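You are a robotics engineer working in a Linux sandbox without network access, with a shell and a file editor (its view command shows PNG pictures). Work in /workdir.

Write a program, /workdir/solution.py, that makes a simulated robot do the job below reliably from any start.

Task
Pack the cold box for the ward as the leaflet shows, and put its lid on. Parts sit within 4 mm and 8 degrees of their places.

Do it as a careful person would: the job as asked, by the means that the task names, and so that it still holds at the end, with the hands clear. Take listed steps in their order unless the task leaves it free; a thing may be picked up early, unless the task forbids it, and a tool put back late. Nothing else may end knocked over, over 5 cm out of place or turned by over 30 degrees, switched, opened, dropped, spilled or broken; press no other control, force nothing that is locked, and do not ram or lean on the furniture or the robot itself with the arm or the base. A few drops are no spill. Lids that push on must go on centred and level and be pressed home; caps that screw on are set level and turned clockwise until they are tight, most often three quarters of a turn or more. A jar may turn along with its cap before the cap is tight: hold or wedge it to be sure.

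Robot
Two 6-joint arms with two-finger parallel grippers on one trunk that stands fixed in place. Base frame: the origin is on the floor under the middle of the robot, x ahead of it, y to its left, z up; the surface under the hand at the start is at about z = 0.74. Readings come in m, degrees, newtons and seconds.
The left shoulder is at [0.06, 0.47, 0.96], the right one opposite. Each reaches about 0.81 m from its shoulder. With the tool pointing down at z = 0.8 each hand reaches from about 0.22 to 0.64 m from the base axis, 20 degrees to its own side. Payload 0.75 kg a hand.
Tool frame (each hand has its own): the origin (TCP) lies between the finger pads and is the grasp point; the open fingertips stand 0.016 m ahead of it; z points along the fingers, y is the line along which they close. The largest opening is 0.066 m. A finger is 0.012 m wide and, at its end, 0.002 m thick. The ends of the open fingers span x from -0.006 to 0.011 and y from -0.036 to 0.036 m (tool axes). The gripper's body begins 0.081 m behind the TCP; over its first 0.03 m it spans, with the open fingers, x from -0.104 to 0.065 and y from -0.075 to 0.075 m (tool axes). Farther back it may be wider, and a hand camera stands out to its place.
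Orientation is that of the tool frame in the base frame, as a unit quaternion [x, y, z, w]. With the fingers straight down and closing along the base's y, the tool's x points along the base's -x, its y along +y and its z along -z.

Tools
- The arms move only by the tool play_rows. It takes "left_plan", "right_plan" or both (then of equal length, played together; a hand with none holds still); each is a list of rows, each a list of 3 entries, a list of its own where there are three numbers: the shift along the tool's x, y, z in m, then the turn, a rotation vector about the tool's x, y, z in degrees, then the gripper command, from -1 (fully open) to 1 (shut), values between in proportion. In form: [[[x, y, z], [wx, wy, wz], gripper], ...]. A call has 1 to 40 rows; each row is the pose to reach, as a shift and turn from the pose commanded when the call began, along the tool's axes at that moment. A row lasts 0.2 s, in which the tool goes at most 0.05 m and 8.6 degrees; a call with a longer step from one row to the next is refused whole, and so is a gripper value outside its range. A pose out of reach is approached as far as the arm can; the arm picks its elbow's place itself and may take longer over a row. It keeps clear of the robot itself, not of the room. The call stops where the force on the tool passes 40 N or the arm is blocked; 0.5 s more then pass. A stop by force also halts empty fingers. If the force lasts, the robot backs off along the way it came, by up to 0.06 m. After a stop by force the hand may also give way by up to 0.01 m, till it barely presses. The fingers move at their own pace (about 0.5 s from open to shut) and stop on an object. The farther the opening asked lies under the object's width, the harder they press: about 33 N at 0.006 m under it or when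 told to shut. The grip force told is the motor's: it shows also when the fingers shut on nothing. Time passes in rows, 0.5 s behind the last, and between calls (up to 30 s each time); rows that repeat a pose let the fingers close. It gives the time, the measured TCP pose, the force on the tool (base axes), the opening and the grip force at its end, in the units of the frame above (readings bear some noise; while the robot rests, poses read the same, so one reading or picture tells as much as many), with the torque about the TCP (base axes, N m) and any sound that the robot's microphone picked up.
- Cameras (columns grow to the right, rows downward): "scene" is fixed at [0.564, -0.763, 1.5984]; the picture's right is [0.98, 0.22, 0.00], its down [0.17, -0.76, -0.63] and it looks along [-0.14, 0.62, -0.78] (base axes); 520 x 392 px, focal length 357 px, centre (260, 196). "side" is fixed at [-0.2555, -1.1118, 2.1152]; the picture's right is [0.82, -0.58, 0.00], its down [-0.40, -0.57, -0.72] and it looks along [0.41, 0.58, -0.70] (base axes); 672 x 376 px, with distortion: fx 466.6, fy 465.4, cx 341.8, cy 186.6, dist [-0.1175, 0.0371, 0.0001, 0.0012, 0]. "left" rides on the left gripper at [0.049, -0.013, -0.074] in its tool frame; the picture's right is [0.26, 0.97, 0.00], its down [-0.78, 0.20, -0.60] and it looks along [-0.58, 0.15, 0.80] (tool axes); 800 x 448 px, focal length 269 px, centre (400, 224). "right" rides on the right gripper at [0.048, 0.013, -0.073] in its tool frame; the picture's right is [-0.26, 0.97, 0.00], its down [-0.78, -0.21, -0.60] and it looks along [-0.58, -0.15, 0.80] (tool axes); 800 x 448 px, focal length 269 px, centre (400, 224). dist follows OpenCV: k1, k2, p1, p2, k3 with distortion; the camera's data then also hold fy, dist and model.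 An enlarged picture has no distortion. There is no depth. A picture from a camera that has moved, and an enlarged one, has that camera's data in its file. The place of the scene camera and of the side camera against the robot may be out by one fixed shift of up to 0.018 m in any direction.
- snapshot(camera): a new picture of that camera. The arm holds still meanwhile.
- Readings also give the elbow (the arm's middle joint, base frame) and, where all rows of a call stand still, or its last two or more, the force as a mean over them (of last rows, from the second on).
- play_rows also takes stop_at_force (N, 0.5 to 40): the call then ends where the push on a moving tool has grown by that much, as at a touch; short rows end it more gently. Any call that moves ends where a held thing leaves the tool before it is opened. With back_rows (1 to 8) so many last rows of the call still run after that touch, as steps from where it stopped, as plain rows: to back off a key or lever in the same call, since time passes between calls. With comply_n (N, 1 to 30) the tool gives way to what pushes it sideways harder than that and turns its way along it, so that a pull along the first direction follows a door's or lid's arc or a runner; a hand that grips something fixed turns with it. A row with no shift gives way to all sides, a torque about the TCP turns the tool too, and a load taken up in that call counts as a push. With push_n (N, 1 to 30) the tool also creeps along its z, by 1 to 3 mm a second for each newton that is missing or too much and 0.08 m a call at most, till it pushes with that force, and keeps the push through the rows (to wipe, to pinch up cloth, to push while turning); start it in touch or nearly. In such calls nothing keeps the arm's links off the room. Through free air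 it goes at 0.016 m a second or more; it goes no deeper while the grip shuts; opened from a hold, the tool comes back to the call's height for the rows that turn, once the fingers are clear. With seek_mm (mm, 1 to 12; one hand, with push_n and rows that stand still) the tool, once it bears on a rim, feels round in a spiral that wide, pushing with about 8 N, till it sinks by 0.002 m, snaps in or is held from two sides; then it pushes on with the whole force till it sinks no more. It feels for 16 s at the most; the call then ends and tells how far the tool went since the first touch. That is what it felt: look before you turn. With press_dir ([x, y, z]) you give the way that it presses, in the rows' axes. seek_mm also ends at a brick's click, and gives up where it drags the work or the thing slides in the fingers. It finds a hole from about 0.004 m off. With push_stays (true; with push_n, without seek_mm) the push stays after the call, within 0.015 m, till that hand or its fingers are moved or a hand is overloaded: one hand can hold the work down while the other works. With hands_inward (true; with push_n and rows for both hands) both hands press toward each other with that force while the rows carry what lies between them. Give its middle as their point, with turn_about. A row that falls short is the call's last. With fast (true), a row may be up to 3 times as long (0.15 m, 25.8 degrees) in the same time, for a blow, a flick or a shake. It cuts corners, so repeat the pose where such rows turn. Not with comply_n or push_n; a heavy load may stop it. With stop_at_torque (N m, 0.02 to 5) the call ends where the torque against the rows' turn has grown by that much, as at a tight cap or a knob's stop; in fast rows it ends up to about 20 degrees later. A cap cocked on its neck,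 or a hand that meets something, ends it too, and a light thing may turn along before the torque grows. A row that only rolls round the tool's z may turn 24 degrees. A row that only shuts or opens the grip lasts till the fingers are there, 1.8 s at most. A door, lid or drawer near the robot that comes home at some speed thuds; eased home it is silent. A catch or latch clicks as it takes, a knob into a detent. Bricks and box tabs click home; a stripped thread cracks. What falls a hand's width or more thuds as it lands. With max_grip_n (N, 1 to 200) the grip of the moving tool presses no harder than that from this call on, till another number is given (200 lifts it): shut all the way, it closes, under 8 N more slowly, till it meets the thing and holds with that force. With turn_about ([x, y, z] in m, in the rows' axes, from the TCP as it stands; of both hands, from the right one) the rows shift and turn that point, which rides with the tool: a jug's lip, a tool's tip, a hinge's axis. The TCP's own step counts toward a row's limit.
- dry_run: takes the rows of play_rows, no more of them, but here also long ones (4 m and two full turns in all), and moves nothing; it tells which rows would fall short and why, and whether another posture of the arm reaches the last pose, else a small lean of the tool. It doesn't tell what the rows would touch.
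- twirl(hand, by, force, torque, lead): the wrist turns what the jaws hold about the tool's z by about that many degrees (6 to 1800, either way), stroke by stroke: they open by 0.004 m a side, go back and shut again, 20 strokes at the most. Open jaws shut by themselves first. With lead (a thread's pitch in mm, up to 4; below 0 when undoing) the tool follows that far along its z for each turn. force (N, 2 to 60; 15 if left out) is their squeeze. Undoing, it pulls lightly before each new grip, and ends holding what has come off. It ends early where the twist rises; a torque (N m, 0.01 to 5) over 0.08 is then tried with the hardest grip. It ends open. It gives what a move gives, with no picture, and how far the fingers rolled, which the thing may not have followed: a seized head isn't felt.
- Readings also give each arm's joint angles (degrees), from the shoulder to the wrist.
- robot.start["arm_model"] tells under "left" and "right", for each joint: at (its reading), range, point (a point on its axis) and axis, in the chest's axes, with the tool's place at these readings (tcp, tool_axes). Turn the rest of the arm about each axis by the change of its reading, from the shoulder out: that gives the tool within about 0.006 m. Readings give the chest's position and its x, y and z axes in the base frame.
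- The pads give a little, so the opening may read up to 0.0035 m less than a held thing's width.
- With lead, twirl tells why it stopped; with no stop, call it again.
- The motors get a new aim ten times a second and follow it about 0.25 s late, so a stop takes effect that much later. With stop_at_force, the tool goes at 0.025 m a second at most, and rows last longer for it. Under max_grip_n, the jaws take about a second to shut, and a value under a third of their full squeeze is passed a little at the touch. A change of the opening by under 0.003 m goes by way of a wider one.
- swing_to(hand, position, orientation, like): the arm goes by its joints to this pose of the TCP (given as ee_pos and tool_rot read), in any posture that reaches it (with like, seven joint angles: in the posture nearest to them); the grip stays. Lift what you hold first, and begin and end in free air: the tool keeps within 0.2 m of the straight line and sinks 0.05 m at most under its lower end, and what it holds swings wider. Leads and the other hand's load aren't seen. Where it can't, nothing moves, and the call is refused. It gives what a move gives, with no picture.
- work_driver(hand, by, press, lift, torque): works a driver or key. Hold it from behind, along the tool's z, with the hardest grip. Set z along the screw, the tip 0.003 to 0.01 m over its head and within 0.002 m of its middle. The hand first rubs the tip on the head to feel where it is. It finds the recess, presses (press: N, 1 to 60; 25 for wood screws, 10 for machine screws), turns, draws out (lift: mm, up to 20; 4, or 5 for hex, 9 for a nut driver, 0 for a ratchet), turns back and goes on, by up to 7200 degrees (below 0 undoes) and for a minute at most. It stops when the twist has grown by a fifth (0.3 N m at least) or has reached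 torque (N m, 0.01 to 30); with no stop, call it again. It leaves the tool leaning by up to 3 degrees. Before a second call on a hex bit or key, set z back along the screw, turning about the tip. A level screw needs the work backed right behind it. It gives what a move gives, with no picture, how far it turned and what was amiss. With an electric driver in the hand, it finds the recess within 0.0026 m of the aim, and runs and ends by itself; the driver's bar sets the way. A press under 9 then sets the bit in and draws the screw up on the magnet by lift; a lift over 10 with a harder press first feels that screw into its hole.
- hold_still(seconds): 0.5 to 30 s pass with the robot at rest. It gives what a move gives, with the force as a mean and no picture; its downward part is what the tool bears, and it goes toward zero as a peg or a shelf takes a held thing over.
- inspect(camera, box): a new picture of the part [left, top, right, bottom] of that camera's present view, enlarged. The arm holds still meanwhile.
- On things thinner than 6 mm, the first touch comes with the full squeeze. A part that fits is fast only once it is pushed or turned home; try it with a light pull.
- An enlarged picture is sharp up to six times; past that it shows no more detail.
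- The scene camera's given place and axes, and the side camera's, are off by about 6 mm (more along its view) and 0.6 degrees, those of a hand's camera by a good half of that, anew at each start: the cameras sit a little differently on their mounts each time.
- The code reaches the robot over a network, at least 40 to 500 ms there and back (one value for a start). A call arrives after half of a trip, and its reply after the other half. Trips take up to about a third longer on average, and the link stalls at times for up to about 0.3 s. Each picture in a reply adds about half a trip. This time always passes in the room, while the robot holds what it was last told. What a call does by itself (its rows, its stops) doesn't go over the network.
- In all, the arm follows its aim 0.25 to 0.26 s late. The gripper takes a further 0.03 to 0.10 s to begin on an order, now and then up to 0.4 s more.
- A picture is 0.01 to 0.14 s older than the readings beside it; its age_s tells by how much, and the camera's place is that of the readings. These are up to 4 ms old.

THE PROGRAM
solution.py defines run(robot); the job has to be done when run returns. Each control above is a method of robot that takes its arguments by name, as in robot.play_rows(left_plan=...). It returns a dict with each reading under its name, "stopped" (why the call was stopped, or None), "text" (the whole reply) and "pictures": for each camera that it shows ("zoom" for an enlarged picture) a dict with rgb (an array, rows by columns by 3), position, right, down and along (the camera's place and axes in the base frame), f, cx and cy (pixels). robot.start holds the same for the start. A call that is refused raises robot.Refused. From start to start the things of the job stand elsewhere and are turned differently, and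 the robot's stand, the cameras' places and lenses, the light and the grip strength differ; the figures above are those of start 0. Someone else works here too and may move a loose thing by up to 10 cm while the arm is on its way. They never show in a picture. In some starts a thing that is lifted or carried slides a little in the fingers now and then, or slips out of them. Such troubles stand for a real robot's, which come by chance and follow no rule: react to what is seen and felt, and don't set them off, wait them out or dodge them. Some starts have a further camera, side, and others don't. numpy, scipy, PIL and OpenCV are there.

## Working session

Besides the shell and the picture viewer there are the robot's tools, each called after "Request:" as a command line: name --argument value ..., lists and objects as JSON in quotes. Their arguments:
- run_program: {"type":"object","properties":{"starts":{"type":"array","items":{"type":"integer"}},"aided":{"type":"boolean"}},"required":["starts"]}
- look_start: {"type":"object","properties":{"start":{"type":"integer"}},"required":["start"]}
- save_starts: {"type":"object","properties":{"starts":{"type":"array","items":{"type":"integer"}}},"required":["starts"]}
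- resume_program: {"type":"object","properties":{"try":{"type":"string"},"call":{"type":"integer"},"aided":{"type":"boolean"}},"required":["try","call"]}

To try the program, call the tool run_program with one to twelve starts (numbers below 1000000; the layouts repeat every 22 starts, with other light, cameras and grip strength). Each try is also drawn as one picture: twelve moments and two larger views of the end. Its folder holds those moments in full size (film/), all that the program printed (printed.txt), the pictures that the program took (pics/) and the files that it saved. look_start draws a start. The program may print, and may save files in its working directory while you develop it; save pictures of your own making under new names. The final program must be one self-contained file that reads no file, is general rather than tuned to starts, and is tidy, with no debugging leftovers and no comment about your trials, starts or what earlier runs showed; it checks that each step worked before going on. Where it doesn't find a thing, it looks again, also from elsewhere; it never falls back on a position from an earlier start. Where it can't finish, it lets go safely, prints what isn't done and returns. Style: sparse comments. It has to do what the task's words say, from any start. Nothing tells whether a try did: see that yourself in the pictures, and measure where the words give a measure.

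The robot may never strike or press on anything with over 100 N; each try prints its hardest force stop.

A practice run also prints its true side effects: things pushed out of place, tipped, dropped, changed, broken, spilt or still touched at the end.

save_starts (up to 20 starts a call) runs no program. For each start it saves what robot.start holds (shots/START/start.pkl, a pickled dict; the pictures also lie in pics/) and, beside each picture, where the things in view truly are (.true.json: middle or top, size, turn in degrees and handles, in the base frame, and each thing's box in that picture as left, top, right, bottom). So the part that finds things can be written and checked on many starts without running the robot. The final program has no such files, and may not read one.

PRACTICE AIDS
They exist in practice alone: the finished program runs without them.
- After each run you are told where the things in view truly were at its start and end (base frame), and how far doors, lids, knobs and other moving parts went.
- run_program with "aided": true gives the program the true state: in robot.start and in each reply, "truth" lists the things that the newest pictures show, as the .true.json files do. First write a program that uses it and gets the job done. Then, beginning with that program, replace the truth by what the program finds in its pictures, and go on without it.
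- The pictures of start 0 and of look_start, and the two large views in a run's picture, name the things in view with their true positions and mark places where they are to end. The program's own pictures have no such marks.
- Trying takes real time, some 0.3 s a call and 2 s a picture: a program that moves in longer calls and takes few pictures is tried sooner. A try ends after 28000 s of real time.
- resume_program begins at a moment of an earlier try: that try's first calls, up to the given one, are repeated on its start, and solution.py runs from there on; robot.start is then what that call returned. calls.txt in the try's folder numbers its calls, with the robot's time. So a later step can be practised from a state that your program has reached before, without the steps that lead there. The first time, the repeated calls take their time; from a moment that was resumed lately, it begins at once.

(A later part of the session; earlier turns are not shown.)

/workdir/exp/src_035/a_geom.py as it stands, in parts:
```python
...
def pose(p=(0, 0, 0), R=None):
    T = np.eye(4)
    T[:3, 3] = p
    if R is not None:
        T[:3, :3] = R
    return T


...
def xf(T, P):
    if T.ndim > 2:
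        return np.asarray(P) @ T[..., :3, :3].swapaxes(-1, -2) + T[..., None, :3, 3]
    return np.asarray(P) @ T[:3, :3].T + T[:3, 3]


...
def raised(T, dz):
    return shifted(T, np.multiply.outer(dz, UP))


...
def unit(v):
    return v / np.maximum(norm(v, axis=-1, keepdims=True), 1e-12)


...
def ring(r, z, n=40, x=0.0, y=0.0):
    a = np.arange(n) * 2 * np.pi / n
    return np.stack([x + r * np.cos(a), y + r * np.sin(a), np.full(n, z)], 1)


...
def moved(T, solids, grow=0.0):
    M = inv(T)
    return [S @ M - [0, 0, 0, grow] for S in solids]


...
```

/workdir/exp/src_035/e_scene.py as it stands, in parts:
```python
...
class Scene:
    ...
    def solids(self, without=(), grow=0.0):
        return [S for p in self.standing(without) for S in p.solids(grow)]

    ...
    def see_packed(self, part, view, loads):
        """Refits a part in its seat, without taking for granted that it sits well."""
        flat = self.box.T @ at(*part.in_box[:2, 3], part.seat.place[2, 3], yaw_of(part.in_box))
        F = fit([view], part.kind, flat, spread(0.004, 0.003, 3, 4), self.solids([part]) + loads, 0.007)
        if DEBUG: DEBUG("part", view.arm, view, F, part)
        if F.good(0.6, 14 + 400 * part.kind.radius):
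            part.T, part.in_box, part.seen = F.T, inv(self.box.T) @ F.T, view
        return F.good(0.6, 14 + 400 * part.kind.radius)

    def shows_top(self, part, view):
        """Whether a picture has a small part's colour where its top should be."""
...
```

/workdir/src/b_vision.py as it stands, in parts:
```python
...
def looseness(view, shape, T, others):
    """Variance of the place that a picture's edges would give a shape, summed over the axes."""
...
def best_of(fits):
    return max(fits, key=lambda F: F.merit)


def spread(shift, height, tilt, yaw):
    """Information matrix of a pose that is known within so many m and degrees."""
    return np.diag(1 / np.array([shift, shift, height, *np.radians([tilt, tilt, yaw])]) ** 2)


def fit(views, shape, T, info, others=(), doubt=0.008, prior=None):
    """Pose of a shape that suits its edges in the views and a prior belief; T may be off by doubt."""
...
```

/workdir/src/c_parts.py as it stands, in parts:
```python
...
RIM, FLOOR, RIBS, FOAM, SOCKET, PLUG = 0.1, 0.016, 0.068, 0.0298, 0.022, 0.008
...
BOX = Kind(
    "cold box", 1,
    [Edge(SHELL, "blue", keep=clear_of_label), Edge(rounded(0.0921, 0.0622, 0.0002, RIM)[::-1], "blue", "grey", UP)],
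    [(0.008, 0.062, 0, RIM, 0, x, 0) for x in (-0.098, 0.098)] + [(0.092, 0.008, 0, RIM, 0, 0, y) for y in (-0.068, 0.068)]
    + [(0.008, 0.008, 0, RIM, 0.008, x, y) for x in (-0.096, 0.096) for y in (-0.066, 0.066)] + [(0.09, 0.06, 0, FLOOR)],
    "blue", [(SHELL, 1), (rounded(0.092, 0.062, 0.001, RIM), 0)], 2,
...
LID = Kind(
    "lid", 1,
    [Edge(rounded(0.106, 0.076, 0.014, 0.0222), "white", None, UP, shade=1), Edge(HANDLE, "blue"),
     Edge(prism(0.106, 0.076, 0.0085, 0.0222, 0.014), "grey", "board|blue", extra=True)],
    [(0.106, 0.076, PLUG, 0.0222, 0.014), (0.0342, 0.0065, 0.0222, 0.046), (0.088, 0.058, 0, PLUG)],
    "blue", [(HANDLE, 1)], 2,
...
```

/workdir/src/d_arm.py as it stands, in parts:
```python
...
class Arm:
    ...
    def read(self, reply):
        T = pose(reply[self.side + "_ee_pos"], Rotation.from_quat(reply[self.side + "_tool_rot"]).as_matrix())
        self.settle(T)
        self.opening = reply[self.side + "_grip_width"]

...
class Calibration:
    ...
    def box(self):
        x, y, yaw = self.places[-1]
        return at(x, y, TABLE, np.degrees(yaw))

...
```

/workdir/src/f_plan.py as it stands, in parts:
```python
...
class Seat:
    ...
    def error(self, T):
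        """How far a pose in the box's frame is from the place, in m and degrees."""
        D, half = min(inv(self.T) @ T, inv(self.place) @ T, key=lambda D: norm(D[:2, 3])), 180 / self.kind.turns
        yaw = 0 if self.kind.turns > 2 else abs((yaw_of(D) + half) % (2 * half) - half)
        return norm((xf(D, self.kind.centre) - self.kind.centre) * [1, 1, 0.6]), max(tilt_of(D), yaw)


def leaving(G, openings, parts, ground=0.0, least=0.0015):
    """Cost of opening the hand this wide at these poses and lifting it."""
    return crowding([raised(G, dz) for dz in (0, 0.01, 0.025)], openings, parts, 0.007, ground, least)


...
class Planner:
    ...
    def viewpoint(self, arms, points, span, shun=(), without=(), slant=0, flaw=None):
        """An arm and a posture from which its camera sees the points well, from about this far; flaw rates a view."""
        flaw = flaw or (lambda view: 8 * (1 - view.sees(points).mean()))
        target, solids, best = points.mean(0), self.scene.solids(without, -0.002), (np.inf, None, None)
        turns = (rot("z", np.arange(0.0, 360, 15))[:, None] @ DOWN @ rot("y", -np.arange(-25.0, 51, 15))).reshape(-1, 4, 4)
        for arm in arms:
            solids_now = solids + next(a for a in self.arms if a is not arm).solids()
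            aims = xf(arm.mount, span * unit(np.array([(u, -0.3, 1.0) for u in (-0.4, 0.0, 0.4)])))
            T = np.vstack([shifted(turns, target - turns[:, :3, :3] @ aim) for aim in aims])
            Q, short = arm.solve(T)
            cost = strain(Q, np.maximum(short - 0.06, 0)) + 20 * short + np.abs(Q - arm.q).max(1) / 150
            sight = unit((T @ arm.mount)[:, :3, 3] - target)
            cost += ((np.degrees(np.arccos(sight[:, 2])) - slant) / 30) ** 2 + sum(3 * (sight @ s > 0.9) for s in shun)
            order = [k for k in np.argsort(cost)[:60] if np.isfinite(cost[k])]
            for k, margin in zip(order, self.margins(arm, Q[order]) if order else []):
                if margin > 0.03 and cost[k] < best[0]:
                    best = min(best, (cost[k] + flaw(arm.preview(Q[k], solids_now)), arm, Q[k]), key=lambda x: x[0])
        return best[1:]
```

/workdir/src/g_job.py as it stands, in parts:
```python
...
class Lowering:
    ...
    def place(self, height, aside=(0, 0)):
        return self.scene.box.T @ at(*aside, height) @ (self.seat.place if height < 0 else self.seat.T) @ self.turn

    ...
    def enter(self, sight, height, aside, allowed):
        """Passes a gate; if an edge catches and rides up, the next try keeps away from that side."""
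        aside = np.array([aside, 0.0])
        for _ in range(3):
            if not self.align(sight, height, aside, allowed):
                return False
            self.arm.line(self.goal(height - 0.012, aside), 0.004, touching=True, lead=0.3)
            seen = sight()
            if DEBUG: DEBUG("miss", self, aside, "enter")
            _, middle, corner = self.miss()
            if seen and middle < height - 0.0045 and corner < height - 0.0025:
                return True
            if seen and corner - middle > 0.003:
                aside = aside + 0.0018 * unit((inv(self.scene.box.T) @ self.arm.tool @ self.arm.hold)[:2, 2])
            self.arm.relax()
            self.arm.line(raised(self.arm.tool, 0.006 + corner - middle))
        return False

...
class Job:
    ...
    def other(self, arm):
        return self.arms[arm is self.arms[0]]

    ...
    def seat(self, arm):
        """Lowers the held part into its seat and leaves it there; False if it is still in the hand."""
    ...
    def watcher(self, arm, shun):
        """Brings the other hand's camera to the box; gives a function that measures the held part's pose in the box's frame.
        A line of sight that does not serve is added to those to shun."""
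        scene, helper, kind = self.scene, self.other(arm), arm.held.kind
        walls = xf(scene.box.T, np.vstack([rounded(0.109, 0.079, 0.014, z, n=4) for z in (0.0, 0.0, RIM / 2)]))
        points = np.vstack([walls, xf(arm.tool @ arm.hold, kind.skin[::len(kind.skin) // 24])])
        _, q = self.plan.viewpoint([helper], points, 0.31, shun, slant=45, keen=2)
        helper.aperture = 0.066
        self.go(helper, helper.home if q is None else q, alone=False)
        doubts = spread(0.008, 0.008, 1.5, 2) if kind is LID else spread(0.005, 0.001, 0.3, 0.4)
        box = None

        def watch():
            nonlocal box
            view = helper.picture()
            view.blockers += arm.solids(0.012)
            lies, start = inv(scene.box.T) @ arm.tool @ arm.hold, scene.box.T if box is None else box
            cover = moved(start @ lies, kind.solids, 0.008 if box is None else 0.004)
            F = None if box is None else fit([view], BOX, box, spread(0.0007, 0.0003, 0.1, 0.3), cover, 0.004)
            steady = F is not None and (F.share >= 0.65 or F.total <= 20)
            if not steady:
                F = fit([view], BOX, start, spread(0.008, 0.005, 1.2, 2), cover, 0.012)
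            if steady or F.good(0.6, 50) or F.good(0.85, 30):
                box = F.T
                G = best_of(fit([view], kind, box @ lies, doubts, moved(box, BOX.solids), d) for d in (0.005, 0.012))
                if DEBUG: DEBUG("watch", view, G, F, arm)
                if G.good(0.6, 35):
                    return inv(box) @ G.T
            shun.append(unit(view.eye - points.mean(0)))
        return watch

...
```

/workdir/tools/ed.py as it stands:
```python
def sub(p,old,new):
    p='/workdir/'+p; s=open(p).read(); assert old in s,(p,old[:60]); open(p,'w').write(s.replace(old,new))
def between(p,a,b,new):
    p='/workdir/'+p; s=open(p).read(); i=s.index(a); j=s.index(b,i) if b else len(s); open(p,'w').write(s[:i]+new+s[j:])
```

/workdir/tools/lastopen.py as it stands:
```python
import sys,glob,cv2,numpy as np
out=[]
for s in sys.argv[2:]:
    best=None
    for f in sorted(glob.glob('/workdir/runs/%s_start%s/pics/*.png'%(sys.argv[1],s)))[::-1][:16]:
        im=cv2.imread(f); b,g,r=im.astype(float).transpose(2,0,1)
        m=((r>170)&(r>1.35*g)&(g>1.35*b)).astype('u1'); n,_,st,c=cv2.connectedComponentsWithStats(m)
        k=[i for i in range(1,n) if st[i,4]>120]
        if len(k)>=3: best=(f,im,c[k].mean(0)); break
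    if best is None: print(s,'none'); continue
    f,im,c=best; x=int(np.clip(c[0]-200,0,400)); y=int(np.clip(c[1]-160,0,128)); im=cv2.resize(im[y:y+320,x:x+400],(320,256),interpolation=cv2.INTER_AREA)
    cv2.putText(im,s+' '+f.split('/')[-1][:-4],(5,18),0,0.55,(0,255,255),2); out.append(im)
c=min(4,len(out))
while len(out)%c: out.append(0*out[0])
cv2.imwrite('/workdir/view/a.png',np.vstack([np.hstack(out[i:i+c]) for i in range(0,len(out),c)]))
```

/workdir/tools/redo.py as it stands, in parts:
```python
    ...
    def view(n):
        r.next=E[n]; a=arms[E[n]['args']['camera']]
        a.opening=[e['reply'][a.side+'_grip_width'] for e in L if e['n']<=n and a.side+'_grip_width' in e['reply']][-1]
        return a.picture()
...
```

```bash
cd /workdir && cp -r src exp/src_mid036 && python3 - <<'E'
exec(open('tools/ed.py').read())
between('src/g_job.py','        scene, helper, kind = self.scene, self.other(arm), arm.held.kind\n','        helper.aperture = 0.066\n','''        scene, helper, kind = self.scene, self.other(arm), arm.held.kind
        B, T, middle = scene.box.T, raised(arm.tool @ arm.hold, -0.02), xf(scene.box.T, [(0, 0, RIM / 2)])

        def flaw(view):
            return 2500 * np.sqrt(looseness(view, BOX, B, moved(T, kind.solids, 0.008))
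                                  + looseness(view, kind, T, moved(B, BOX.solids)))

        _, q = self.plan.viewpoint([helper], middle, 0.33, shun, without=[scene.box], slant=45, flaw=flaw)
''')
sub('src/g_job.py','shun.append(unit(view.eye - points.mean(0)))\n        return watch','shun.append(unit(view.eye - middle[0]))\n        return watch')
sub('src/f_plan.py','np.argsort(cost)[:60]','np.argsort(cost)[:100]')
sub('src/g_job.py','corner < height - 0.0025','corner < height - 0.004')
sub('src/e_scene.py','''        F = fit([view], part.kind, flat, spread(0.004, 0.003, 3, 4), self.solids([part]) + loads, 0.007)
''','''        info, others, starts = spread(0.004, 0.003, 3, 4), self.solids([part]) + loads, [flat]
        if part.kind is LID:
            info, starts = spread(0.008, 0.004, 3, 4), starts + [flat @ pose(d) for d in ring(0.012, 0.004, 6)]
        F = best_of(fit([view], part.kind, T, info, others, 0.007) for T in starts)
''')
sub('src/f_plan.py','''

def leaving(G,''','''
    def holds(self, T):
        """Whether a part at this pose in the box's frame sits as it should; the lid must be down all round."""
        proud = self.kind is LID and xf(T, LID.foot)[:, 2].max() > self.place[2, 3] + 0.0035
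        return max(np.divide(self.error(T), (0.0048, 7))) < 1 and not proud


def leaving(G,''')
E
grep -n "def check" -A22 src/g_job.py; grep -n "RIM_POINTS\|RIBS" src/*.py | head -20; cat tools/dbg.py | head -40; sed -n 1,60p tools/state.py
```

```text
436:    def check(self, part, views):
437-        """Makes sure that a packed part sits right, from further sides if need be; if not, it counts as loose again."""
438-        scene, seat, shun = self.scene, part.seat, []
439-        top = xf(part.T, part.kind.points[part.kind.points[:, 2] > 0.45 * part.kind.height])
440-        part.seen, slant = None, 45 * (part.kind is LID)
441-        for k in range(3):
442-            view = views[-1] if k == 0 else self.look_at(top, 0.2 + part.kind.radius, shun, without=[part], slant=slant)
443-            if view is None:
444-                continue
445-            views.append(view)
446-            shun.append(unit(view.eye - top.mean(0)))
447-            seen = scene.see_packed(part, view, scene.loads(view))
448-            if DEBUG: DEBUG("seated", part, view)
449-            if max(np.divide(seat.error(part.in_box), (0.0048, 7))) < 1 and (seen or scene.shows_top(part, view)):
450-                return
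451-        seat.part = part.seat = None
452-        part.misses = 0 * part.misses
453-        if part.seen is None:
454-            self.look_again(part, [v for v in views[-1:] if v])
455-
456-    def review(self):
457-        """Looks over all that is in the box."""
458-        view = self.look_at(xf(self.scene.box.T, rounded(0.08, 0.04, 0.01, 0.075, n=2)), 0.24)
src/c_parts.py:91:RIM, FLOOR, RIBS, FOAM, SOCKET, PLUG = 0.1, 0.016, 0.068, 0.0298, 0.022, 0.008
src/f_plan.py:8:RIM_POINTS = lattice(corners((-0.1, -0.07, 0), (0.1, 0.07, RIM + 0.003)), (11, 8, 2))[1::2]
src/f_plan.py:9:RIM_POINTS = RIM_POINTS[(np.abs(RIM_POINTS[:, :2]) > (0.099, 0.069)).any(1)]
src/f_plan.py:115:    rim, ribs, level = RIM - FLOOR, RIBS - FLOOR, FLOOR + FOAM - SOCKET
src/f_plan.py:351:        Q, rim, best = arm.solve(poses)[0], xf(self.scene.box.T, RIM_POINTS), (np.inf, None)
src/g_job.py:191:            view = self.look_at(xf(box.T, RIM_POINTS), span, shun, doubt=doubt, slant=20)
import sys,glob,pickle,json,os
sys.path.insert(0,'/workdir/tools')
exec(''.join(open(f).read() for f in sorted(glob.glob('/workdir/src/*.py'))))
np.set_printoptions(precision=4,suppress=True,linewidth=170)
def draw(view,items,scale=1,others=(),crop=None):
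    im=cv2.resize(view.rgb[...,::-1].astype('u1'),None,fx=scale,fy=scale,interpolation=cv2.INTER_CUBIC)
    for shape,T in items:
        P,t,n,w=measure(view,shape,T,3,others); uv=view.project(xf(T,P)); r=np.abs((n*(t-uv)).sum(1))
        for q,ww,rr in zip((uv+.5)*scale-.5,w,r):
            cv2.circle(im,(int(q[0]*16),int(q[1]*16)),14,(0,255,0) if ww>0 and rr<1.3 else (0,0,255),-1,cv2.LINE_AA,4)
    if crop: im=im[crop[1]*scale:crop[3]*scale,crop[0]*scale:crop[2]*scale]
    return im
def tile(ims,cols,out='/workdir/view/a.png',scale=1):
    ims=[cv2.resize(i,None,fx=scale,fy=scale,interpolation=cv2.INTER_AREA) if scale!=1 else i for i in ims]
    h=max(i.shape[0] for i in ims);w=max(i.shape[1] for i in ims); S=np.zeros(((len(ims)+cols-1)//cols*h,cols*w,3),np.uint8)
    for k,i in enumerate(ims): S[k//cols*h:k//cols*h+i.shape[0],k%cols*w:k%cols*w+i.shape[1]]=i
    cv2.imwrite(out,S)
def logpics(run): return [e for e in pickle.load(open(glob.glob(f'/workdir/runs/{run}*/log.pkl')[0],'rb')) if e['kind']=='pic']
def vrect(view,T,ra,rb,res,grid=.005,ax=(0,1)):
    from rect import rect
    p={'rgb':view.rgb.astype('u1'),'f':view.f,'cx':view.c[0]+.5,'cy':view.c[1]+.5,'position':view.eye,'right':view.T[:3,0],'down':view.T[:3,1],'along':view.T[:3,2]}
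    return rect(p,T[:3,3],T[:3,ax[0]],T[:3,ax[1]],ra,rb,res,grid)
def tcp(s,h): return pose(s[h+'_ee_pos'],Rotation.from_quat(s[h+'_tool_rot']).as_matrix())
def shapefit(make,x0,data,sig,rounds=(5,3,3,3),info=None):
    """alternate pose fits and shape updates; data: list of [view,T]"""
    x=np.array(x0,float); info=spread(.02,.02,5,5) if info is None else info
    for reach in rounds:
        sh=make(x); Js=[];rs=[]
        for i,(v,T) in enumerate(data):
            F=fit([v],sh,T,info,reaches=(reach,)); T=F.T; data[i][1]=T
            solids=moved(T,sh.solids,-.0006); rows=[]
            pert=[make(x+1e-5*np.eye(len(x))[k]) for k in range(len(x))]
            for ie,e in enumerate(sh.edges):
                P,uv,n=e.samples(v,T,3); ok=v.sees(xf(T,P),solids)
                if not ok.any(): continue
                P,uv,n=P[ok],uv[ok],n[ok]; r,sc=find_steps(v,e,uv,n,reach)
                W=xf(T,P); G=np.hstack([n*v.f,-(n*(uv-v.c)).sum(1,keepdims=True)])@v.T[:3,:3].T/v.depth(W)[:,None]
                J=np.hstack([G,np.cross(W-xf(T,sh.centre),G)])
                if e.normal is None: order=cv2.convexHull(v.project(xf(T,e.points)).astype('f4'),returnPoints=False).ravel()
                else: order=np.arange(len(e.points))
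exec(open('/workdir/tools/dbg.py').read())
def load(run,k=-1):
    st=pickle.load(open(f'/workdir/exp/mc/{run}.pkl' if isinstance(run,int) else f'/workdir/runs/{run}/states.pkl','rb'))[k]
    class R: start=pickle.load(open('/workdir/shots/0/start.pkl','rb'))
    arms=[Arm(R,h) for h in('left','right')]; S=Scene(arms); P=Planner(S)
    for a,e in zip(arms,st['errors']): a.errors=e; a.q=a.home
    S.bare=st['bare']; K={k.name:k for k in KINDS}
    for name,T,misses,seat,in_box in st['parts']:
        p=Part(K[name],T); p.misses=misses; p.in_box=in_box
        if seat is not None: p.seat=P.seats[seat]; p.seat.part=p
        S.parts.append(p)
    S.box=S.of(BOX)[0]
    return S,P
def draw(S,extra=(),name='view/a.png',scale=900):
    img=np.full((int(.7*scale),int(1.4*scale),3),200,np.uint8)
    def px(P): return np.c_[(0.7-P[:,1])*scale,(0.85-P[:,0])*scale].astype(np.int32)
    for c,b in zip(CELLS.reshape(-1,3),S.bare.ravel()):
        u=px(c[None])[0]; img[u[1]-5:u[1]+5,u[0]-5:u[0]+5]=(255,255,255) if b>0 else (200,160,120) if b<0 else (200,200,200)
    col={'cold box':(200,0,0),'lid':(90,90,90),'vial insert':(0,0,0),'cool pack':(220,200,0),'vial':(0,120,255),'logger':(0,200,230)}
    for p in list(S.parts)+list(extra):
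        for s in p.kind.slabs:
            cv2.polylines(img,[cv2.convexHull(px(xf(p.T,prism(*s,n=3))))],True,col[p.kind.name] if p in S.parts else (0,0,255),1)
    if name: cv2.imwrite(name,img)
    return img
```

```bash
cd /workdir && tail -45 runs/036_start374/debug.txt; tail -30 runs/036_start375/debug.txt
```

```text
326    load 60 0.87 [0.1 0.2 0.1 mm 0.2 0.2 -0.1 deg] open 29.2
326    box 173 0.99 [0.1 -0.2 -0.0 mm -0.0 0.0 -0.0 deg]
326    part vial insert 27 0.93 [0.1 -0.1 0.7 mm -0.1 0.1 -0.0 deg]
326    align [2.9 0.2 28.7 mm -0.4 -0.4 -0.6 deg] 3.0 
328    load 63 0.91 [-0.2 -0.0 -0.1 mm 0.1 0.3 -0.3 deg] open 29.2
328    box 177 0.99 [0.1 -0.2 -0.0 mm -0.0 -0.0 -0.0 deg]
328    part vial insert 29 0.97 [-0.1 -0.0 0.3 mm -0.0 0.0 -0.0 deg]
328    align [-0.3 -1.0 28.2 mm -0.7 -0.0 -0.1 deg] 1.0 
330    load 35 0.97 [-0.0 -0.1 -0.2 mm -0.0 -0.2 -0.4 deg] open 29.2
330    box 145 0.97 [-0.7 0.2 0.2 mm 0.2 0.2 0.1 deg]
330    part vial insert 12 1.00 [-0.2 0.0 -0.1 mm 0.0 0.0 0.1 deg]
330    enter [-0.4 2.1 11.8 mm 0.3 0.0 -0.1 deg] 2.2 
331    home [-1.3 1.4 5.6 mm 0.5 0.2 -0.1 deg] 2.0 
332    home [-1.6 1.0 0.4 mm 0.6 0.2 -0.0 deg] 1.9 
336    box 224 1.00 [1.0 0.8 -0.1 mm -0.1 -0.3 -0.0 deg]
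336    part vial insert 92 0.82 [-0.4 0.3 0.5 mm 0.3 0.3 -0.2 deg]
336    part logger 37 0.90 [1.0 -1.6 -1.0 mm 0.2 -0.3 0.1 deg]
336  SEATED logger True [ 29.5 -27.6  52.8] err 1.8 mm 0.3 deg 
338    box 293 1.00 [1.3 -0.2 -0.2 mm -0.3 0.5 0.1 deg]
338  SEATED cool pack True [-79.8  -1.8  52. ] err 2.9 mm 1.9 deg 
338  SEATED cool pack False [76.8 -1.8 53.4] err 2.2 mm 1.2 deg 
340    box 217 1.00 [0.2 -0.5 -0.4 mm -0.0 -0.0 -0.1 deg]
340  SEATED cool pack True [76.5 -1.4 53. ] err 1.9 mm 0.3 deg 
340  SEATED vial False [-27.8 -32.3  53.7] err 3.4 mm 0.6 deg 
342    box 368 1.00 [-0.3 0.3 0.3 mm 0.1 -0.0 0.1 deg]
342  SEATED vial True [-29.7 -28.8  53.7] err 0.8 mm 0.5 deg 
342  SEATED vial True [30.2 32.8 52.7] err 1.8 mm 0.3 deg 
342  SEATED logger False [ 29.5 -27.6  52.8] err 1.5 mm 0.4 deg 
342  SEATED vial True [-30.9  31.9  53.9] err 1.3 mm 0.7 deg 
342 MOVE lid right at [ 0.527 -0.276  0.769] a0 p0 c0.1  t=663
345    part lid 216 0.99 [-0.8 1.3 -0.1 mm 0.0 -0.2 0.1 deg]
348   grasp err [0.9 -0.5 1.7 mm 0.4 0.6 -0.4 deg]
351    load 136 0.92 [-0.9 -0.3 -0.3 mm 0.3 -0.0 -0.2 deg] open 13.6
354    watch 101 0.96 134 0.94 [1.3 1.5 123.6 mm 0.9 -0.5 -179.9 deg] corr [ 1.5  1.5 -3. ]
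356    watch 100 0.92 89 0.95 [-0.5 1.0 106.7 mm -0.1 -0.3 179.6 deg] corr [ 0.5 -0.1  0.2]
356    align [-0.5 1.0 14.7 mm 0.2 -0.1 -0.4 deg] 1.9 
358    watch 143 0.92 89 0.97 [-1.1 -3.4 97.0 mm -0.7 1.7 179.7 deg] corr [ 0.2 -0.8  1. ]
358    enter [-1.1 -3.4 5.0 mm -1.1 -0.5 -0.3 deg] 4.0 
362    watch 102 0.95 89 0.93 [-1.3 -0.0 110.3 mm 0.1 -0.3 -179.9 deg] corr [-0.6  0.2  2. ]
362    align [-1.3 -0.0 18.3 mm -0.2 -0.1 0.1 deg] 1.5 
364    watch 143 0.93 87 0.94 [-3.7 2.5 93.8 mm -2.9 -0.3 -179.4 deg] corr [-0.4  0.4 -2.3]
364    enter [-3.7 2.5 1.8 mm -0.2 1.8 0.6 deg] 5.6 
365    home [-2.7 2.4 2.8 mm 0.2 0.6 0.1 deg] 3.9 
370    box 91 0.84 [-2.4 -1.8 0.4 mm 0.5 0.1 -0.0 deg]
370  SEATED lid True [ -0.8   1.6 117.4] err 2.2 mm 0.9 deg 
229    align [-0.7 0.3 30.2 mm 0.1 0.1 0.0 deg] 0.7 
231    load 26 1.00 [-0.1 0.1 0.0 mm 0.0 0.0 -0.0 deg] open 28.8
231    box 165 0.96 [0.2 0.0 -0.1 mm 0.0 -0.0 -0.0 deg]
231    part vial insert 31 1.00 [0.6 0.3 0.2 mm -0.0 0.1 0.2 deg]
231    enter [1.6 0.1 10.6 mm 0.3 -0.4 -0.2 deg] 1.7 
232    home [1.4 1.2 2.6 mm 0.3 -0.2 -0.2 deg] 1.9 
233    home [0.7 1.6 -0.3 mm 0.3 0.0 0.2 deg] 1.8 
237    box 241 0.98 [-0.3 -0.2 -0.1 mm -0.0 0.0 0.1 deg]
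237    part vial insert 67 0.89 [0.6 0.2 0.4 mm 0.1 0.1 0.4 deg]
237    part logger 32 0.97 [-1.0 -1.1 -0.9 mm -0.1 -0.5 0.2 deg]
237  SEATED logger True [ 31.2 -29.7  52.9] err 1.2 mm 0.5 deg 
239    box 260 1.00 [-0.4 0.3 0.3 mm 0.0 -0.0 0.0 deg]
239  SEATED cool pack True [-80.4   1.4  53.4] err 3.1 mm 1.1 deg 
239  SEATED cool pack True [77.  -1.8 52.7] err 1.9 mm 0.4 deg 
239  SEATED vial True [-29.4  32.1  51.8] err 2.3 mm 0.8 deg 
239  SEATED vial True [30.9 31.4 52. ] err 1.6 mm 0.3 deg 
239  SEATED vial True [-29.2 -29.5  52.2] err 0.7 mm 1.1 deg 
239  SEATED logger False [ 31.2 -29.7  52.9] err 1.2 mm 0.5 deg 
239 MOVE lid right at [ 0.525 -0.272  0.769] a0 p0 c0.0  t=459
242    part lid 207 1.00 [0.0 0.3 0.1 mm -0.4 0.2 -0.2 deg]
245   grasp err [-0.7 -0.0 1.3 mm 0.1 -0.4 -0.2 deg]
248    load 159 0.98 [0.2 -0.0 0.4 mm 0.2 -0.0 -0.2 deg] open 13.4
251    watch 95 0.99 120 0.84 [0.6 -0.9 125.7 mm -0.5 -0.4 -179.1 deg] corr [ 0.2  1.4 -1.5]
253    watch 102 0.95 97 1.00 [0.1 0.7 108.6 mm -0.4 0.3 -179.9 deg] corr [-0.4 -0.5  1.1]
253    align [0.1 0.7 16.6 mm 0.2 0.3 0.1 deg] 0.9 
255    watch 148 0.98 92 1.00 [0.0 1.9 90.4 mm -0.4 -0.0 179.5 deg] corr [ 0.5  1.7 -0.8]
255    enter [0.0 1.9 -1.6 mm 0.0 -0.2 -0.5 deg] 2.7 
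256    home [-0.2 1.3 -1.6 mm -0.1 -0.1 -0.4 deg] 2.0 
261    box 93 0.87 [0.4 -1.3 0.4 mm 0.1 0.2 -0.3 deg]
261  SEATED lid True [ -0.2   0.6 113.6] err 1.1 mm 0.2 deg 
```

```bash
cd /workdir && python3 - <<'E'
exec(open('tools/ed.py').read())
sub('src/g_job.py','''        """Makes sure that a packed part sits right, from further sides if need be; if not, it counts as loose again."""''',
'''        """Makes sure that a packed part sits right, the lid from two sides; if not, it counts as loose again."""''')
sub('src/g_job.py','''        part.seen, slant = None, 45 * (part.kind is LID)
        for k in range(3):
''','''        part.seen, slant, wanted = None, 45 * (part.kind is LID), 1 + (part.kind is LID)
        for k in range(2 + wanted):
''')
sub('src/g_job.py','''            if max(np.divide(seat.error(part.in_box), (0.0048, 7))) < 1 and (seen or scene.shows_top(part, view)):
                return
''','''            wanted -= seat.holds(part.in_box) and (seen or scene.shows_top(part, view))
            if wanted == 0:
                return
''')
E
./mk.sh && python3 tools/lastopen.py 036 366 && cat tools/ends.py
```

```text
"""usage: ends.py < text with 'start N' and 'truly, at the end' lines"""
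import re,sys,numpy as np
PL={'cool pack':[(78,0,53),(-78,0,53)],'vial insert':[(0,0,52)],'insulin vial':[(30,30,53),(-30,30,53),(-30,-30,53)],'temperature logger':[(30,-30,54)],'cold box lid':[(0,0,115)]}
for line in sys.stdin:
    m=re.match(r'(\d+):(.*)',line)
    if not m: continue
    it=[(n.strip(),np.array([float(x),float(y),float(z)]),float(a)) for n,x,y,z,a in re.findall(r'([a-z ]+?) middle \[([-\d.]+), ([-\d.]+), ([-\d.]+)\], turned ([-\d.]+)',m[2])]
    _,c,a=it[0]; R=np.array([[np.cos(np.radians(a)),np.sin(np.radians(a)),0],[-np.sin(np.radians(a)),np.cos(np.radians(a)),0],[0,0,1]])
    out=[];n_=0
    for n,p,y in it[1:]:
        if n not in PL: continue
        q=R@(p-[c[0],c[1],.74])*1e3; e=min(np.linalg.norm(q-t) for t in PL[n]); n_+=1
        dy=0 if n=='insulin vial' else abs((y-a+180)%360-180) if n=='vial insert' else abs((y-a+90)%180-90)
        out.append('%s %.1f/%d'%(n.split()[-1][:3],e,dy))
    print(m[1],n_,'of 8:',', '.join(out))
```

View /workdir/view/a.png

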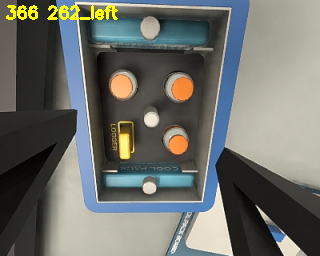

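Request:
run_program --starts '[378,379,380,381,382,383,384,385,386,387,388,396]'

```text
start 378: the program ran to its end; ended at 437 s after 254 calls; force stops 0; side effects: none; picture: runs/037_start378/film.png
truly, at the start (base frame, m): cold box middle [0.587, 0.051, 0.79], turned -176.0 degrees; vial insert middle [0.652, 0.267, 0.782], turned 85.0 degrees; insulin vial middle [0.459, 0.184, 0.769], turned -62.0 degrees; insulin vial middle [0.423, 0.433, 0.769], turned -125.0 degrees; insulin vial middle [0.394, 0.268, 0.769], turned 139.0 degrees; temperature logger middle [0.445, -0.014, 0.77], turned -16.0 degrees; cool pack middle [0.631, -0.235, 0.783], turned 166.0 degrees; cool pack middle [0.601, -0.429, 0.777], turned 75.0 degrees; cold box lid middle [0.464, -0.158, 0.769], turned 171.0 degrees; cold dose board middle [0.589, 0.308, 0.749], turned -91.0 degrees; cool pack board middle [0.559, -0.233, 0.743], turned -90.0 degrees
truly, at the end (base frame, m): cold box middle [0.34, 0.051, 0.79], turned -162.0 degrees; vial insert middle [0.341, 0.052, 0.792], turned -162.0 degrees; insulin vial middle [0.378, 0.033, 0.793], turned -26.0 degrees; insulin vial middle [0.36, 0.09, 0.793], turned -178.0 degrees; insulin vial middle [0.321, 0.015, 0.793], turned 146.0 degrees; temperature logger middle [0.304, 0.072, 0.794], turned -162.0 degrees; cool pack middle [0.415, 0.077, 0.793], turned -162.0 degrees; cool pack middle [0.265, 0.026, 0.793], turned 18.0 degrees; cold box lid middle [0.341, 0.05, 0.855], turned -162.0 degrees; cold dose board middle [0.589, 0.308, 0.749], turned -91.0 degrees; cool pack board middle [0.559, -0.233, 0.743], turned -90.0 degrees
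The cold box is packed and closed.
calls 254 t 437 cpu 66

start 379: the program ran to its end; ended at 615 s after 305 calls; force stops 0; side effects: none; picture: runs/037_start379/film.png
truly, at the start (base frame, m): cold box middle [0.575, 0.1, 0.79], turned -95.0 degrees; vial insert middle [0.642, 0.45, 0.781], turned 32.0 degrees; insulin vial middle [0.422, 0.382, 0.755], turned 88.0 degrees; insulin vial middle [0.433, 0.49, 0.769], turned -143.0 degrees; insulin vial middle [0.432, 0.115, 0.769], turned 126.0 degrees; temperature logger middle [0.446, 0.028, 0.77], turned 154.0 degrees; cool pack middle [0.634, -0.302, 0.783], turned 2.0 degrees; cool pack middle [0.54, -0.379, 0.777], turned -49.0 degrees; cold box lid middle [0.58, -0.119, 0.769], turned 0.0 degrees; cold dose board middle [0.579, 0.336, 0.749], turned -88.0 degrees; cool pack board middle [0.575, -0.175, 0.743], turned -90.0 degrees
truly, at the end (base frame, m): cold box middle [0.314, 0.008, 0.79], turned -94.0 degrees; vial insert middle [0.313, 0.008, 0.792], turned -93.0 degrees; insulin vial middle [0.342, -0.023, 0.793], turned -13.0 degrees; insulin vial middle [0.346, 0.036, 0.793], turned -149.0 degrees; temperature logger middle [0.282, -0.021, 0.794], turned 86.0 degrees; cool pack middle [0.317, 0.085, 0.793], turned 87.0 degrees; cool pack middle [0.31, -0.069, 0.793], turned 86.0 degrees; cold box lid middle [0.314, 0.007, 0.855], turned 86.0 degrees; cold dose board middle [0.579, 0.336, 0.749], turned -88.0 degrees
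The cold box is packed and closed.
calls 305 t 615 cpu 73

start 380: the program ran to its end; ended at 553 s after 280 calls; force stops 0; side effects: none; picture: runs/037_start380/film.png
truly, at the start (base frame, m): cold box middle [0.521, 0.14, 0.79], turned -178.0 degrees; vial insert middle [0.651, 0.406, 0.782], turned 66.0 degrees; insulin vial middle [0.369, 0.297, 0.769], turned 68.0 degrees; insulin vial middle [0.447, 0.318, 0.755], turned 93.0 degrees; insulin vial middle [0.676, 0.183, 0.769], turned 71.0 degrees; temperature logger middle [0.628, 0.293, 0.776], turned 10.0 degrees; cool pack middle [0.408, -0.053, 0.777], turned 150.0 degrees; cool pack middle [0.608, -0.257, 0.783], turned -115.0 degrees; cold box lid middle [0.58, -0.119, 0.769], turned 0.0 degrees; cool pack board middle [0.575, -0.175, 0.743], turned -90.0 degrees
truly, at the end (base frame, m): cold box middle [0.326, 0.044, 0.79], turned -119.0 degrees; vial insert middle [0.325, 0.043, 0.792], turned -119.0 degrees; insulin vial middle [0.337, 0.003, 0.793], turned 69.0 degrees; insulin vial middle [0.313, 0.084, 0.793], turned 73.0 degrees; insulin vial middle [0.365, 0.055, 0.793], turned -7.0 degrees; temperature logger middle [0.283, 0.032, 0.794], turned 60.0 degrees; cool pack middle [0.287, -0.024, 0.793], turned -119.0 degrees; cool pack middle [0.364, 0.112, 0.793], turned -119.0 degrees; cold box lid middle [0.325, 0.044, 0.855], turned 61.0 degrees; cold dose board middle [0.598, 0.334, 0.749], turned -88.0 degrees
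The cold box is packed and closed.
calls 280 t 552 cpu 62

start 381: the program ran to its end; ended at 518 s after 316 calls; force stops 0; side effects: none; picture: runs/037_start381/film.png
truly, at the start (base frame, m): cold box middle [0.537, -0.058, 0.79], turned 173.0 degrees; vial insert middle [0.601, 0.289, 0.782], turned 92.0 degrees; insulin vial middle [0.473, 0.359, 0.769], turned -148.0 degrees; insulin vial middle [0.371, -0.021, 0.769], turned -92.0 degrees; insulin vial middle [0.367, 0.299, 0.755], turned 77.0 degrees; temperature logger middle [0.308, 0.215, 0.77], turned -51.0 degrees; cool pack middle [0.505, -0.375, 0.783], turned -90.0 degrees; cool pack middle [0.595, -0.563, 0.777], turned 47.0 degrees; cold box lid middle [0.519, -0.27, 0.769], turned -177.0 degrees; cold dose board middle [0.517, 0.195, 0.749], turned -95.0 degrees; cool pack board middle [0.525, -0.325, 0.743], turned -90.0 degrees
truly, at the end (base frame, m): cold box middle [0.337, -0.009, 0.79], turned 171.0 degrees; vial insert middle [0.337, -0.008, 0.792], turned 171.0 degrees; insulin vial middle [0.37, 0.016, 0.793], turned 133.0 degrees; insulin vial middle [0.302, -0.033, 0.793], turned -31.0 degrees; insulin vial middle [0.363, -0.043, 0.793], turned -150.0 degrees; temperature logger middle [0.313, 0.026, 0.794], turned 171.0 degrees; cool pack middle [0.259, 0.003, 0.793], turned 171.0 degrees; cool pack middle [0.416, -0.019, 0.793], turned -9.0 degrees; cold box lid middle [0.337, -0.01, 0.855], turned 171.0 degrees; cool pack board middle [0.525, -0.325, 0.743], turned -90.0 degrees; cold dose board middle [0.516, 0.195, 0.749], turned -95.0 degrees
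The cold box is packed and closed.
calls 316 t 518 cpu 104

start 382: the program ran to its end; ended at 468 s after 253 calls; force stops 0; side effects: none; picture: runs/037_start382/film.png
truly, at the start (base frame, m): cold box middle [0.487, 0.003, 0.79], turned 87.0 degrees; vial insert middle [0.568, 0.265, 0.782], turned -90.0 degrees; insulin vial middle [0.476, 0.387, 0.769], turned -140.0 degrees; insulin vial middle [0.604, 0.114, 0.769], turned 18.0 degrees; insulin vial middle [0.64, 0.406, 0.769], turned -139.0 degrees; temperature logger middle [0.425, 0.385, 0.77], turned 14.0 degrees; cool pack middle [0.369, -0.14, 0.777], turned -176.0 degrees; cool pack middle [0.384, -0.458, 0.777], turned -21.0 degrees; cold box lid middle [0.53, -0.219, 0.769], turned 0.0 degrees; cold dose board middle [0.525, 0.235, 0.749], turned -90.0 degrees
truly, at the end (base frame, m): cold box middle [0.314, 0.004, 0.79], turned 91.0 degrees; vial insert middle [0.312, 0.005, 0.792], turned 91.0 degrees; insulin vial middle [0.282, 0.034, 0.793], turned -130.0 degrees; insulin vial middle [0.284, -0.026, 0.793], turned -97.0 degrees; insulin vial middle [0.342, -0.025, 0.793], turned -153.0 degrees; temperature logger middle [0.341, 0.035, 0.794], turned 90.0 degrees; cool pack middle [0.316, -0.074, 0.793], turned -89.0 degrees; cool pack middle [0.314, 0.084, 0.793], turned 91.0 degrees; cold box lid middle [0.313, 0.005, 0.855], turned 91.0 degrees; cool pack board middle [0.525, -0.275, 0.743], turned -90.0 degrees; cold dose board middle [0.525, 0.235, 0.749], turned -90.0 degrees
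The cold box is packed and closed.
calls 253 t 468 cpu 62

start 383: the program ran to its end; ended at 500 s after 250 calls; force stops 0; side effects: none; picture: runs/037_start383/film.png
truly, at the start (base frame, m): cold box middle [0.556, 0.021, 0.79], turned -179.0 degrees; vial insert middle [0.674, 0.35, 0.781], turned -45.0 degrees; insulin vial middle [0.552, 0.39, 0.769], turned 14.0 degrees; insulin vial middle [0.483, 0.17, 0.769], turned -60.0 degrees; insulin vial middle [0.563, 0.166, 0.775], turned -70.0 degrees; temperature logger middle [0.422, 0.205, 0.77], turned -13.0 degrees; cool pack middle [0.636, -0.525, 0.777], turned -174.0 degrees; cool pack middle [0.446, -0.182, 0.777], turned -136.0 degrees; cold box lid middle [0.651, -0.264, 0.769], turned -85.0 degrees; cool pack board middle [0.618, -0.285, 0.743], turned -89.0 degrees
truly, at the end (base frame, m): cold box middle [0.362, 0.001, 0.79], turned -150.0 degrees; vial insert middle [0.362, 0.003, 0.792], turned -150.0 degrees; insulin vial middle [0.351, -0.037, 0.793], turned -52.0 degrees; insulin vial middle [0.373, 0.044, 0.793], turned -94.0 degrees; insulin vial middle [0.404, -0.008, 0.793], turned -89.0 degrees; temperature logger middle [0.32, 0.014, 0.794], turned 30.0 degrees; cool pack middle [0.43, 0.042, 0.793], turned -150.0 degrees; cool pack middle [0.294, -0.036, 0.793], turned -150.0 degrees; cold box lid middle [0.361, 0.001, 0.855], turned -150.0 degrees; cool pack board middle [0.618, -0.285, 0.743], turned -89.0 degrees
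The cold box is packed and closed.
calls 250 t 500 cpu 44

start 384: the program ran to its end; ended at 553 s after 275 calls; force stops 0; side effects: none; picture: runs/037_start384/film.png
truly, at the start (base frame, m): cold box middle [0.451, 0.064, 0.79], turned -2.0 degrees; vial insert middle [0.568, 0.315, 0.782], turned -90.0 degrees; insulin vial middle [0.605, 0.147, 0.769], turned 46.0 degrees; insulin vial middle [0.639, 0.492, 0.769], turned 92.0 degrees; insulin vial middle [0.463, 0.447, 0.769], turned -141.0 degrees; temperature logger middle [0.621, 0.008, 0.77], turned 70.0 degrees; cool pack middle [0.54, -0.477, 0.777], turned 164.0 degrees; cool pack middle [0.603, -0.325, 0.783], turned -103.0 degrees; cold box lid middle [0.563, -0.178, 0.769], turned -87.0 degrees; cool pack board middle [0.525, -0.221, 0.743], turned -90.0 degrees
truly, at the end (base frame, m): cold box middle [0.291, 0.008, 0.79], turned 13.0 degrees; vial insert middle [0.291, 0.009, 0.792], turned 13.0 degrees; insulin vial middle [0.314, 0.044, 0.793], turned 137.0 degrees; temperature logger middle [0.326, -0.013, 0.794], turned -167.0 degrees; cool pack middle [0.368, 0.026, 0.793], turned -167.0 degrees; cool pack middle [0.214, -0.009, 0.793], turned 13.0 degrees; cold box lid middle [0.292, 0.007, 0.855], turned -167.0 degrees; cold dose board middle [0.525, 0.285, 0.749], turned -90.0 degrees; cool pack board middle [0.525, -0.221, 0.743], turned -90.0 degrees
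The cold box is packed and closed.
calls 275 t 553 cpu 39

start 385: the program ran to its end; ended at 493 s after 296 calls; force stops 0; side effects: none; picture: runs/037_start385/film.png
truly, at the start (base frame, m): cold box middle [0.41, 0.018, 0.79], turned -3.0 degrees; vial insert middle [0.65, 0.034, 0.776], turned -2.0 degrees; insulin vial middle [0.545, 0.4, 0.769], turned 153.0 degrees; insulin vial middle [0.648, -0.089, 0.769], turned -39.0 degrees; insulin vial middle [0.595, 0.191, 0.775], turned -52.0 degrees; temperature logger middle [0.377, 0.253, 0.77], turned -119.0 degrees; cool pack middle [0.502, -0.433, 0.777], turned 102.0 degrees; cool pack middle [0.576, -0.34, 0.783], turned -84.0 degrees; cold box lid middle [0.58, -0.219, 0.769], turned 0.0 degrees; cool pack board middle [0.575, -0.275, 0.743], turned -90.0 degrees
truly, at the end (base frame, m): cold box middle [0.309, 0.004, 0.79], turned 12.0 degrees; vial insert middle [0.309, 0.006, 0.792], turned 12.0 degrees; insulin vial middle [0.274, 0.029, 0.793], turned 80.0 degrees; insulin vial middle [0.331, 0.04, 0.793], turned 109.0 degrees; insulin vial middle [0.286, -0.03, 0.793], turned -96.0 degrees; temperature logger middle [0.344, -0.017, 0.794], turned -169.0 degrees; cool pack middle [0.232, -0.011, 0.793], turned -168.0 degrees; cool pack middle [0.386, 0.022, 0.793], turned 12.0 degrees; cold box lid middle [0.31, 0.004, 0.855], turned 12.0 degrees; cool pack board middle [0.575, -0.275, 0.743], turned -90.0 degrees; cold dose board middle [0.575, 0.235, 0.749], turned -90.0 degrees
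The cold box is packed and closed.
calls 296 t 493 cpu 45

start 386: the program ran to its end; ended at 592 s after 291 calls; force stops 1, the hardest at 40 N; side effects: none; picture: runs/037_start386/film.png
truly, at the start (base frame, m): cold box middle [0.547, 0.16, 0.79], turned -95.0 degrees; vial insert middle [0.559, 0.47, 0.782], turned 74.0 degrees; insulin vial middle [0.366, 0.41, 0.769], turned 113.0 degrees; insulin vial middle [0.371, 0.214, 0.769], turned 130.0 degrees; insulin vial middle [0.396, 0.527, 0.769], turned -60.0 degrees; temperature logger middle [0.332, 0.265, 0.77], turned -168.0 degrees; cool pack middle [0.572, -0.352, 0.777], turned -51.0 degrees; cool pack middle [0.547, -0.208, 0.783], turned 97.0 degrees; cold box lid middle [0.464, -0.065, 0.769], turned 179.0 degrees; cold dose board middle [0.525, 0.385, 0.749], turned -90.0 degrees; cool pack board middle [0.507, -0.14, 0.743], turned -90.0 degrees; cold box leaflet middle [0.794, 0.199, 0.873], turned -93.0 degrees
truly, at the end (base frame, m): cold box middle [0.306, 0.005, 0.79], turned -94.0 degrees; vial insert middle [0.305, 0.006, 0.792], turned -95.0 degrees; insulin vial middle [0.278, 0.037, 0.793], turned 119.0 degrees; insulin vial middle [0.333, -0.026, 0.793], turned -10.0 degrees; insulin vial middle [0.338, 0.035, 0.793], turned -79.0 degrees; temperature logger middle [0.272, -0.021, 0.794], turned -94.0 degrees; cool pack middle [0.302, -0.073, 0.793], turned 86.0 degrees; cool pack middle [0.311, 0.085, 0.793], turned 86.0 degrees; cold box lid middle [0.306, 0.006, 0.855], turned -94.0 degrees; cold dose board middle [0.525, 0.385, 0.749], turned -90.0 degrees
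The cold box is packed and closed.
calls 291 t 592 cpu 64

start 387: the program ran to its end; ended at 495 s after 293 calls; force stops 0; side effects: none; picture: runs/037_start387/film.png
truly, at the start (base frame, m): cold box middle [0.525, 0.05, 0.79], turned -90.0 degrees; vial insert middle [0.593, 0.36, 0.782], turned 36.0 degrees; insulin vial middle [0.348, 0.304, 0.769], turned -174.0 degrees; insulin vial middle [0.373, 0.102, 0.769], turned 173.0 degrees; insulin vial middle [0.625, 0.197, 0.775], turned -165.0 degrees; temperature logger middle [0.38, 0.043, 0.77], turned -15.0 degrees; cool pack middle [0.461, -0.313, 0.783], turned 123.0 degrees; cool pack middle [0.56, -0.397, 0.777], turned 79.0 degrees; cold box lid middle [0.53, -0.169, 0.769], turned 0.0 degrees; cool pack board middle [0.525, -0.225, 0.743], turned -90.0 degrees
truly, at the end (base frame, m): cold box middle [0.313, 0.012, 0.79], turned -85.0 degrees; vial insert middle [0.314, 0.011, 0.792], turned -85.0 degrees; insulin vial middle [0.281, 0.037, 0.793], turned -145.0 degrees; insulin vial middle [0.342, 0.043, 0.793], turned 46.0 degrees; insulin vial middle [0.347, -0.016, 0.793], turned -161.0 degrees; temperature logger middle [0.286, -0.022, 0.794], turned 95.0 degrees; cool pack middle [0.32, -0.065, 0.793], turned -85.0 degrees; cool pack middle [0.304, 0.09, 0.793], turned 95.0 degrees; cold box lid middle [0.313, 0.013, 0.855], turned 95.0 degrees; cold dose board middle [0.528, 0.287, 0.749], turned -98.0 degrees; cool pack board middle [0.525, -0.225, 0.743], turned -90.0 degrees
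The cold box is packed and closed.
calls 293 t 494 cpu 80

start 388: the program ran to its end; ended at 466 s after 267 calls; force stops 0; side effects: none; picture: runs/037_start388/film.png
truly, at the start (base frame, m): cold box middle [0.527, 0.092, 0.79], turned -91.0 degrees; vial insert middle [0.583, 0.483, 0.78], turned -82.0 degrees; insulin vial middle [0.381, 0.199, 0.769], turned 51.0 degrees; insulin vial middle [0.339, 0.362, 0.769], turned -51.0 degrees; insulin vial middle [0.372, 0.298, 0.769], turned 138.0 degrees; temperature logger middle [0.638, 0.183, 0.77], turned 77.0 degrees; cool pack middle [0.444, -0.359, 0.78], turned 177.0 degrees; cool pack middle [0.596, -0.247, 0.783], turned -67.0 degrees; cold box lid middle [0.53, -0.119, 0.769], turned 0.0 degrees; cool pack board middle [0.525, -0.175, 0.743], turned -90.0 degrees; cold dose board middle [0.539, 0.353, 0.749], turned -99.0 degrees
truly, at the end (base frame, m): cold box middle [0.308, 0.012, 0.79], turned -90.0 degrees; vial insert middle [0.308, 0.012, 0.792], turned -89.0 degrees; insulin vial middle [0.338, 0.042, 0.793], turned -80.0 degrees; insulin vial middle [0.338, -0.018, 0.793], turned 157.0 degrees; insulin vial middle [0.278, 0.041, 0.793], turned 163.0 degrees; temperature logger middle [0.279, -0.019, 0.794], turned -90.0 degrees; cool pack middle [0.305, 0.092, 0.793], turned 90.0 degrees; cold box lid middle [0.307, 0.013, 0.855], turned 90.0 degrees; cold dose board middle [0.539, 0.353, 0.749], turned -99.0 degrees
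The cold box is packed and closed.
calls 267 t 466 cpu 53

start 396: the program ran to its end; ended at 367 s after 238 calls; force stops 0; side effects: none; picture: runs/037_start396/film.png
truly, at the start (base frame, m): cold box middle [0.468, -0.058, 0.79], turned -177.0 degrees; vial insert middle [0.568, 0.215, 0.782], turned -90.0 degrees; insulin vial middle [0.43, 0.161, 0.775], turned 93.0 degrees; insulin vial middle [0.555, 0.117, 0.775], turned 173.0 degrees; insulin vial middle [0.624, 0.361, 0.769], turned -68.0 degrees; temperature logger middle [0.545, 0.071, 0.77], turned 64.0 degrees; cool pack middle [0.505, -0.375, 0.783], turned -90.0 degrees; cool pack middle [0.505, -0.532, 0.777], turned 80.0 degrees; cold box lid middle [0.53, -0.269, 0.769], turned 0.0 degrees; cold dose board middle [0.525, 0.185, 0.749], turned -90.0 degrees; cool pack board middle [0.525, -0.325, 0.743], turned -90.0 degrees
truly, at the end (base frame, m): cold box middle [0.344, -0.043, 0.79], turned -165.0 degrees; vial insert middle [0.345, -0.044, 0.792], turned -165.0 degrees; insulin vial middle [0.366, -0.008, 0.793], turned 69.0 degrees; insulin vial middle [0.382, -0.064, 0.793], turned 171.0 degrees; insulin vial middle [0.324, -0.081, 0.793], turned -129.0 degrees; cool pack middle [0.268, -0.061, 0.793], turned -165.0 degrees; cool pack middle [0.422, -0.022, 0.793], turned -165.0 degrees; cold box lid middle [0.345, -0.043, 0.855], turned 15.0 degrees; cool pack board middle [0.525, -0.325, 0.743], turned -90.0 degrees
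The cold box is packed and closed.
calls 238 t 367 cpu 36
```

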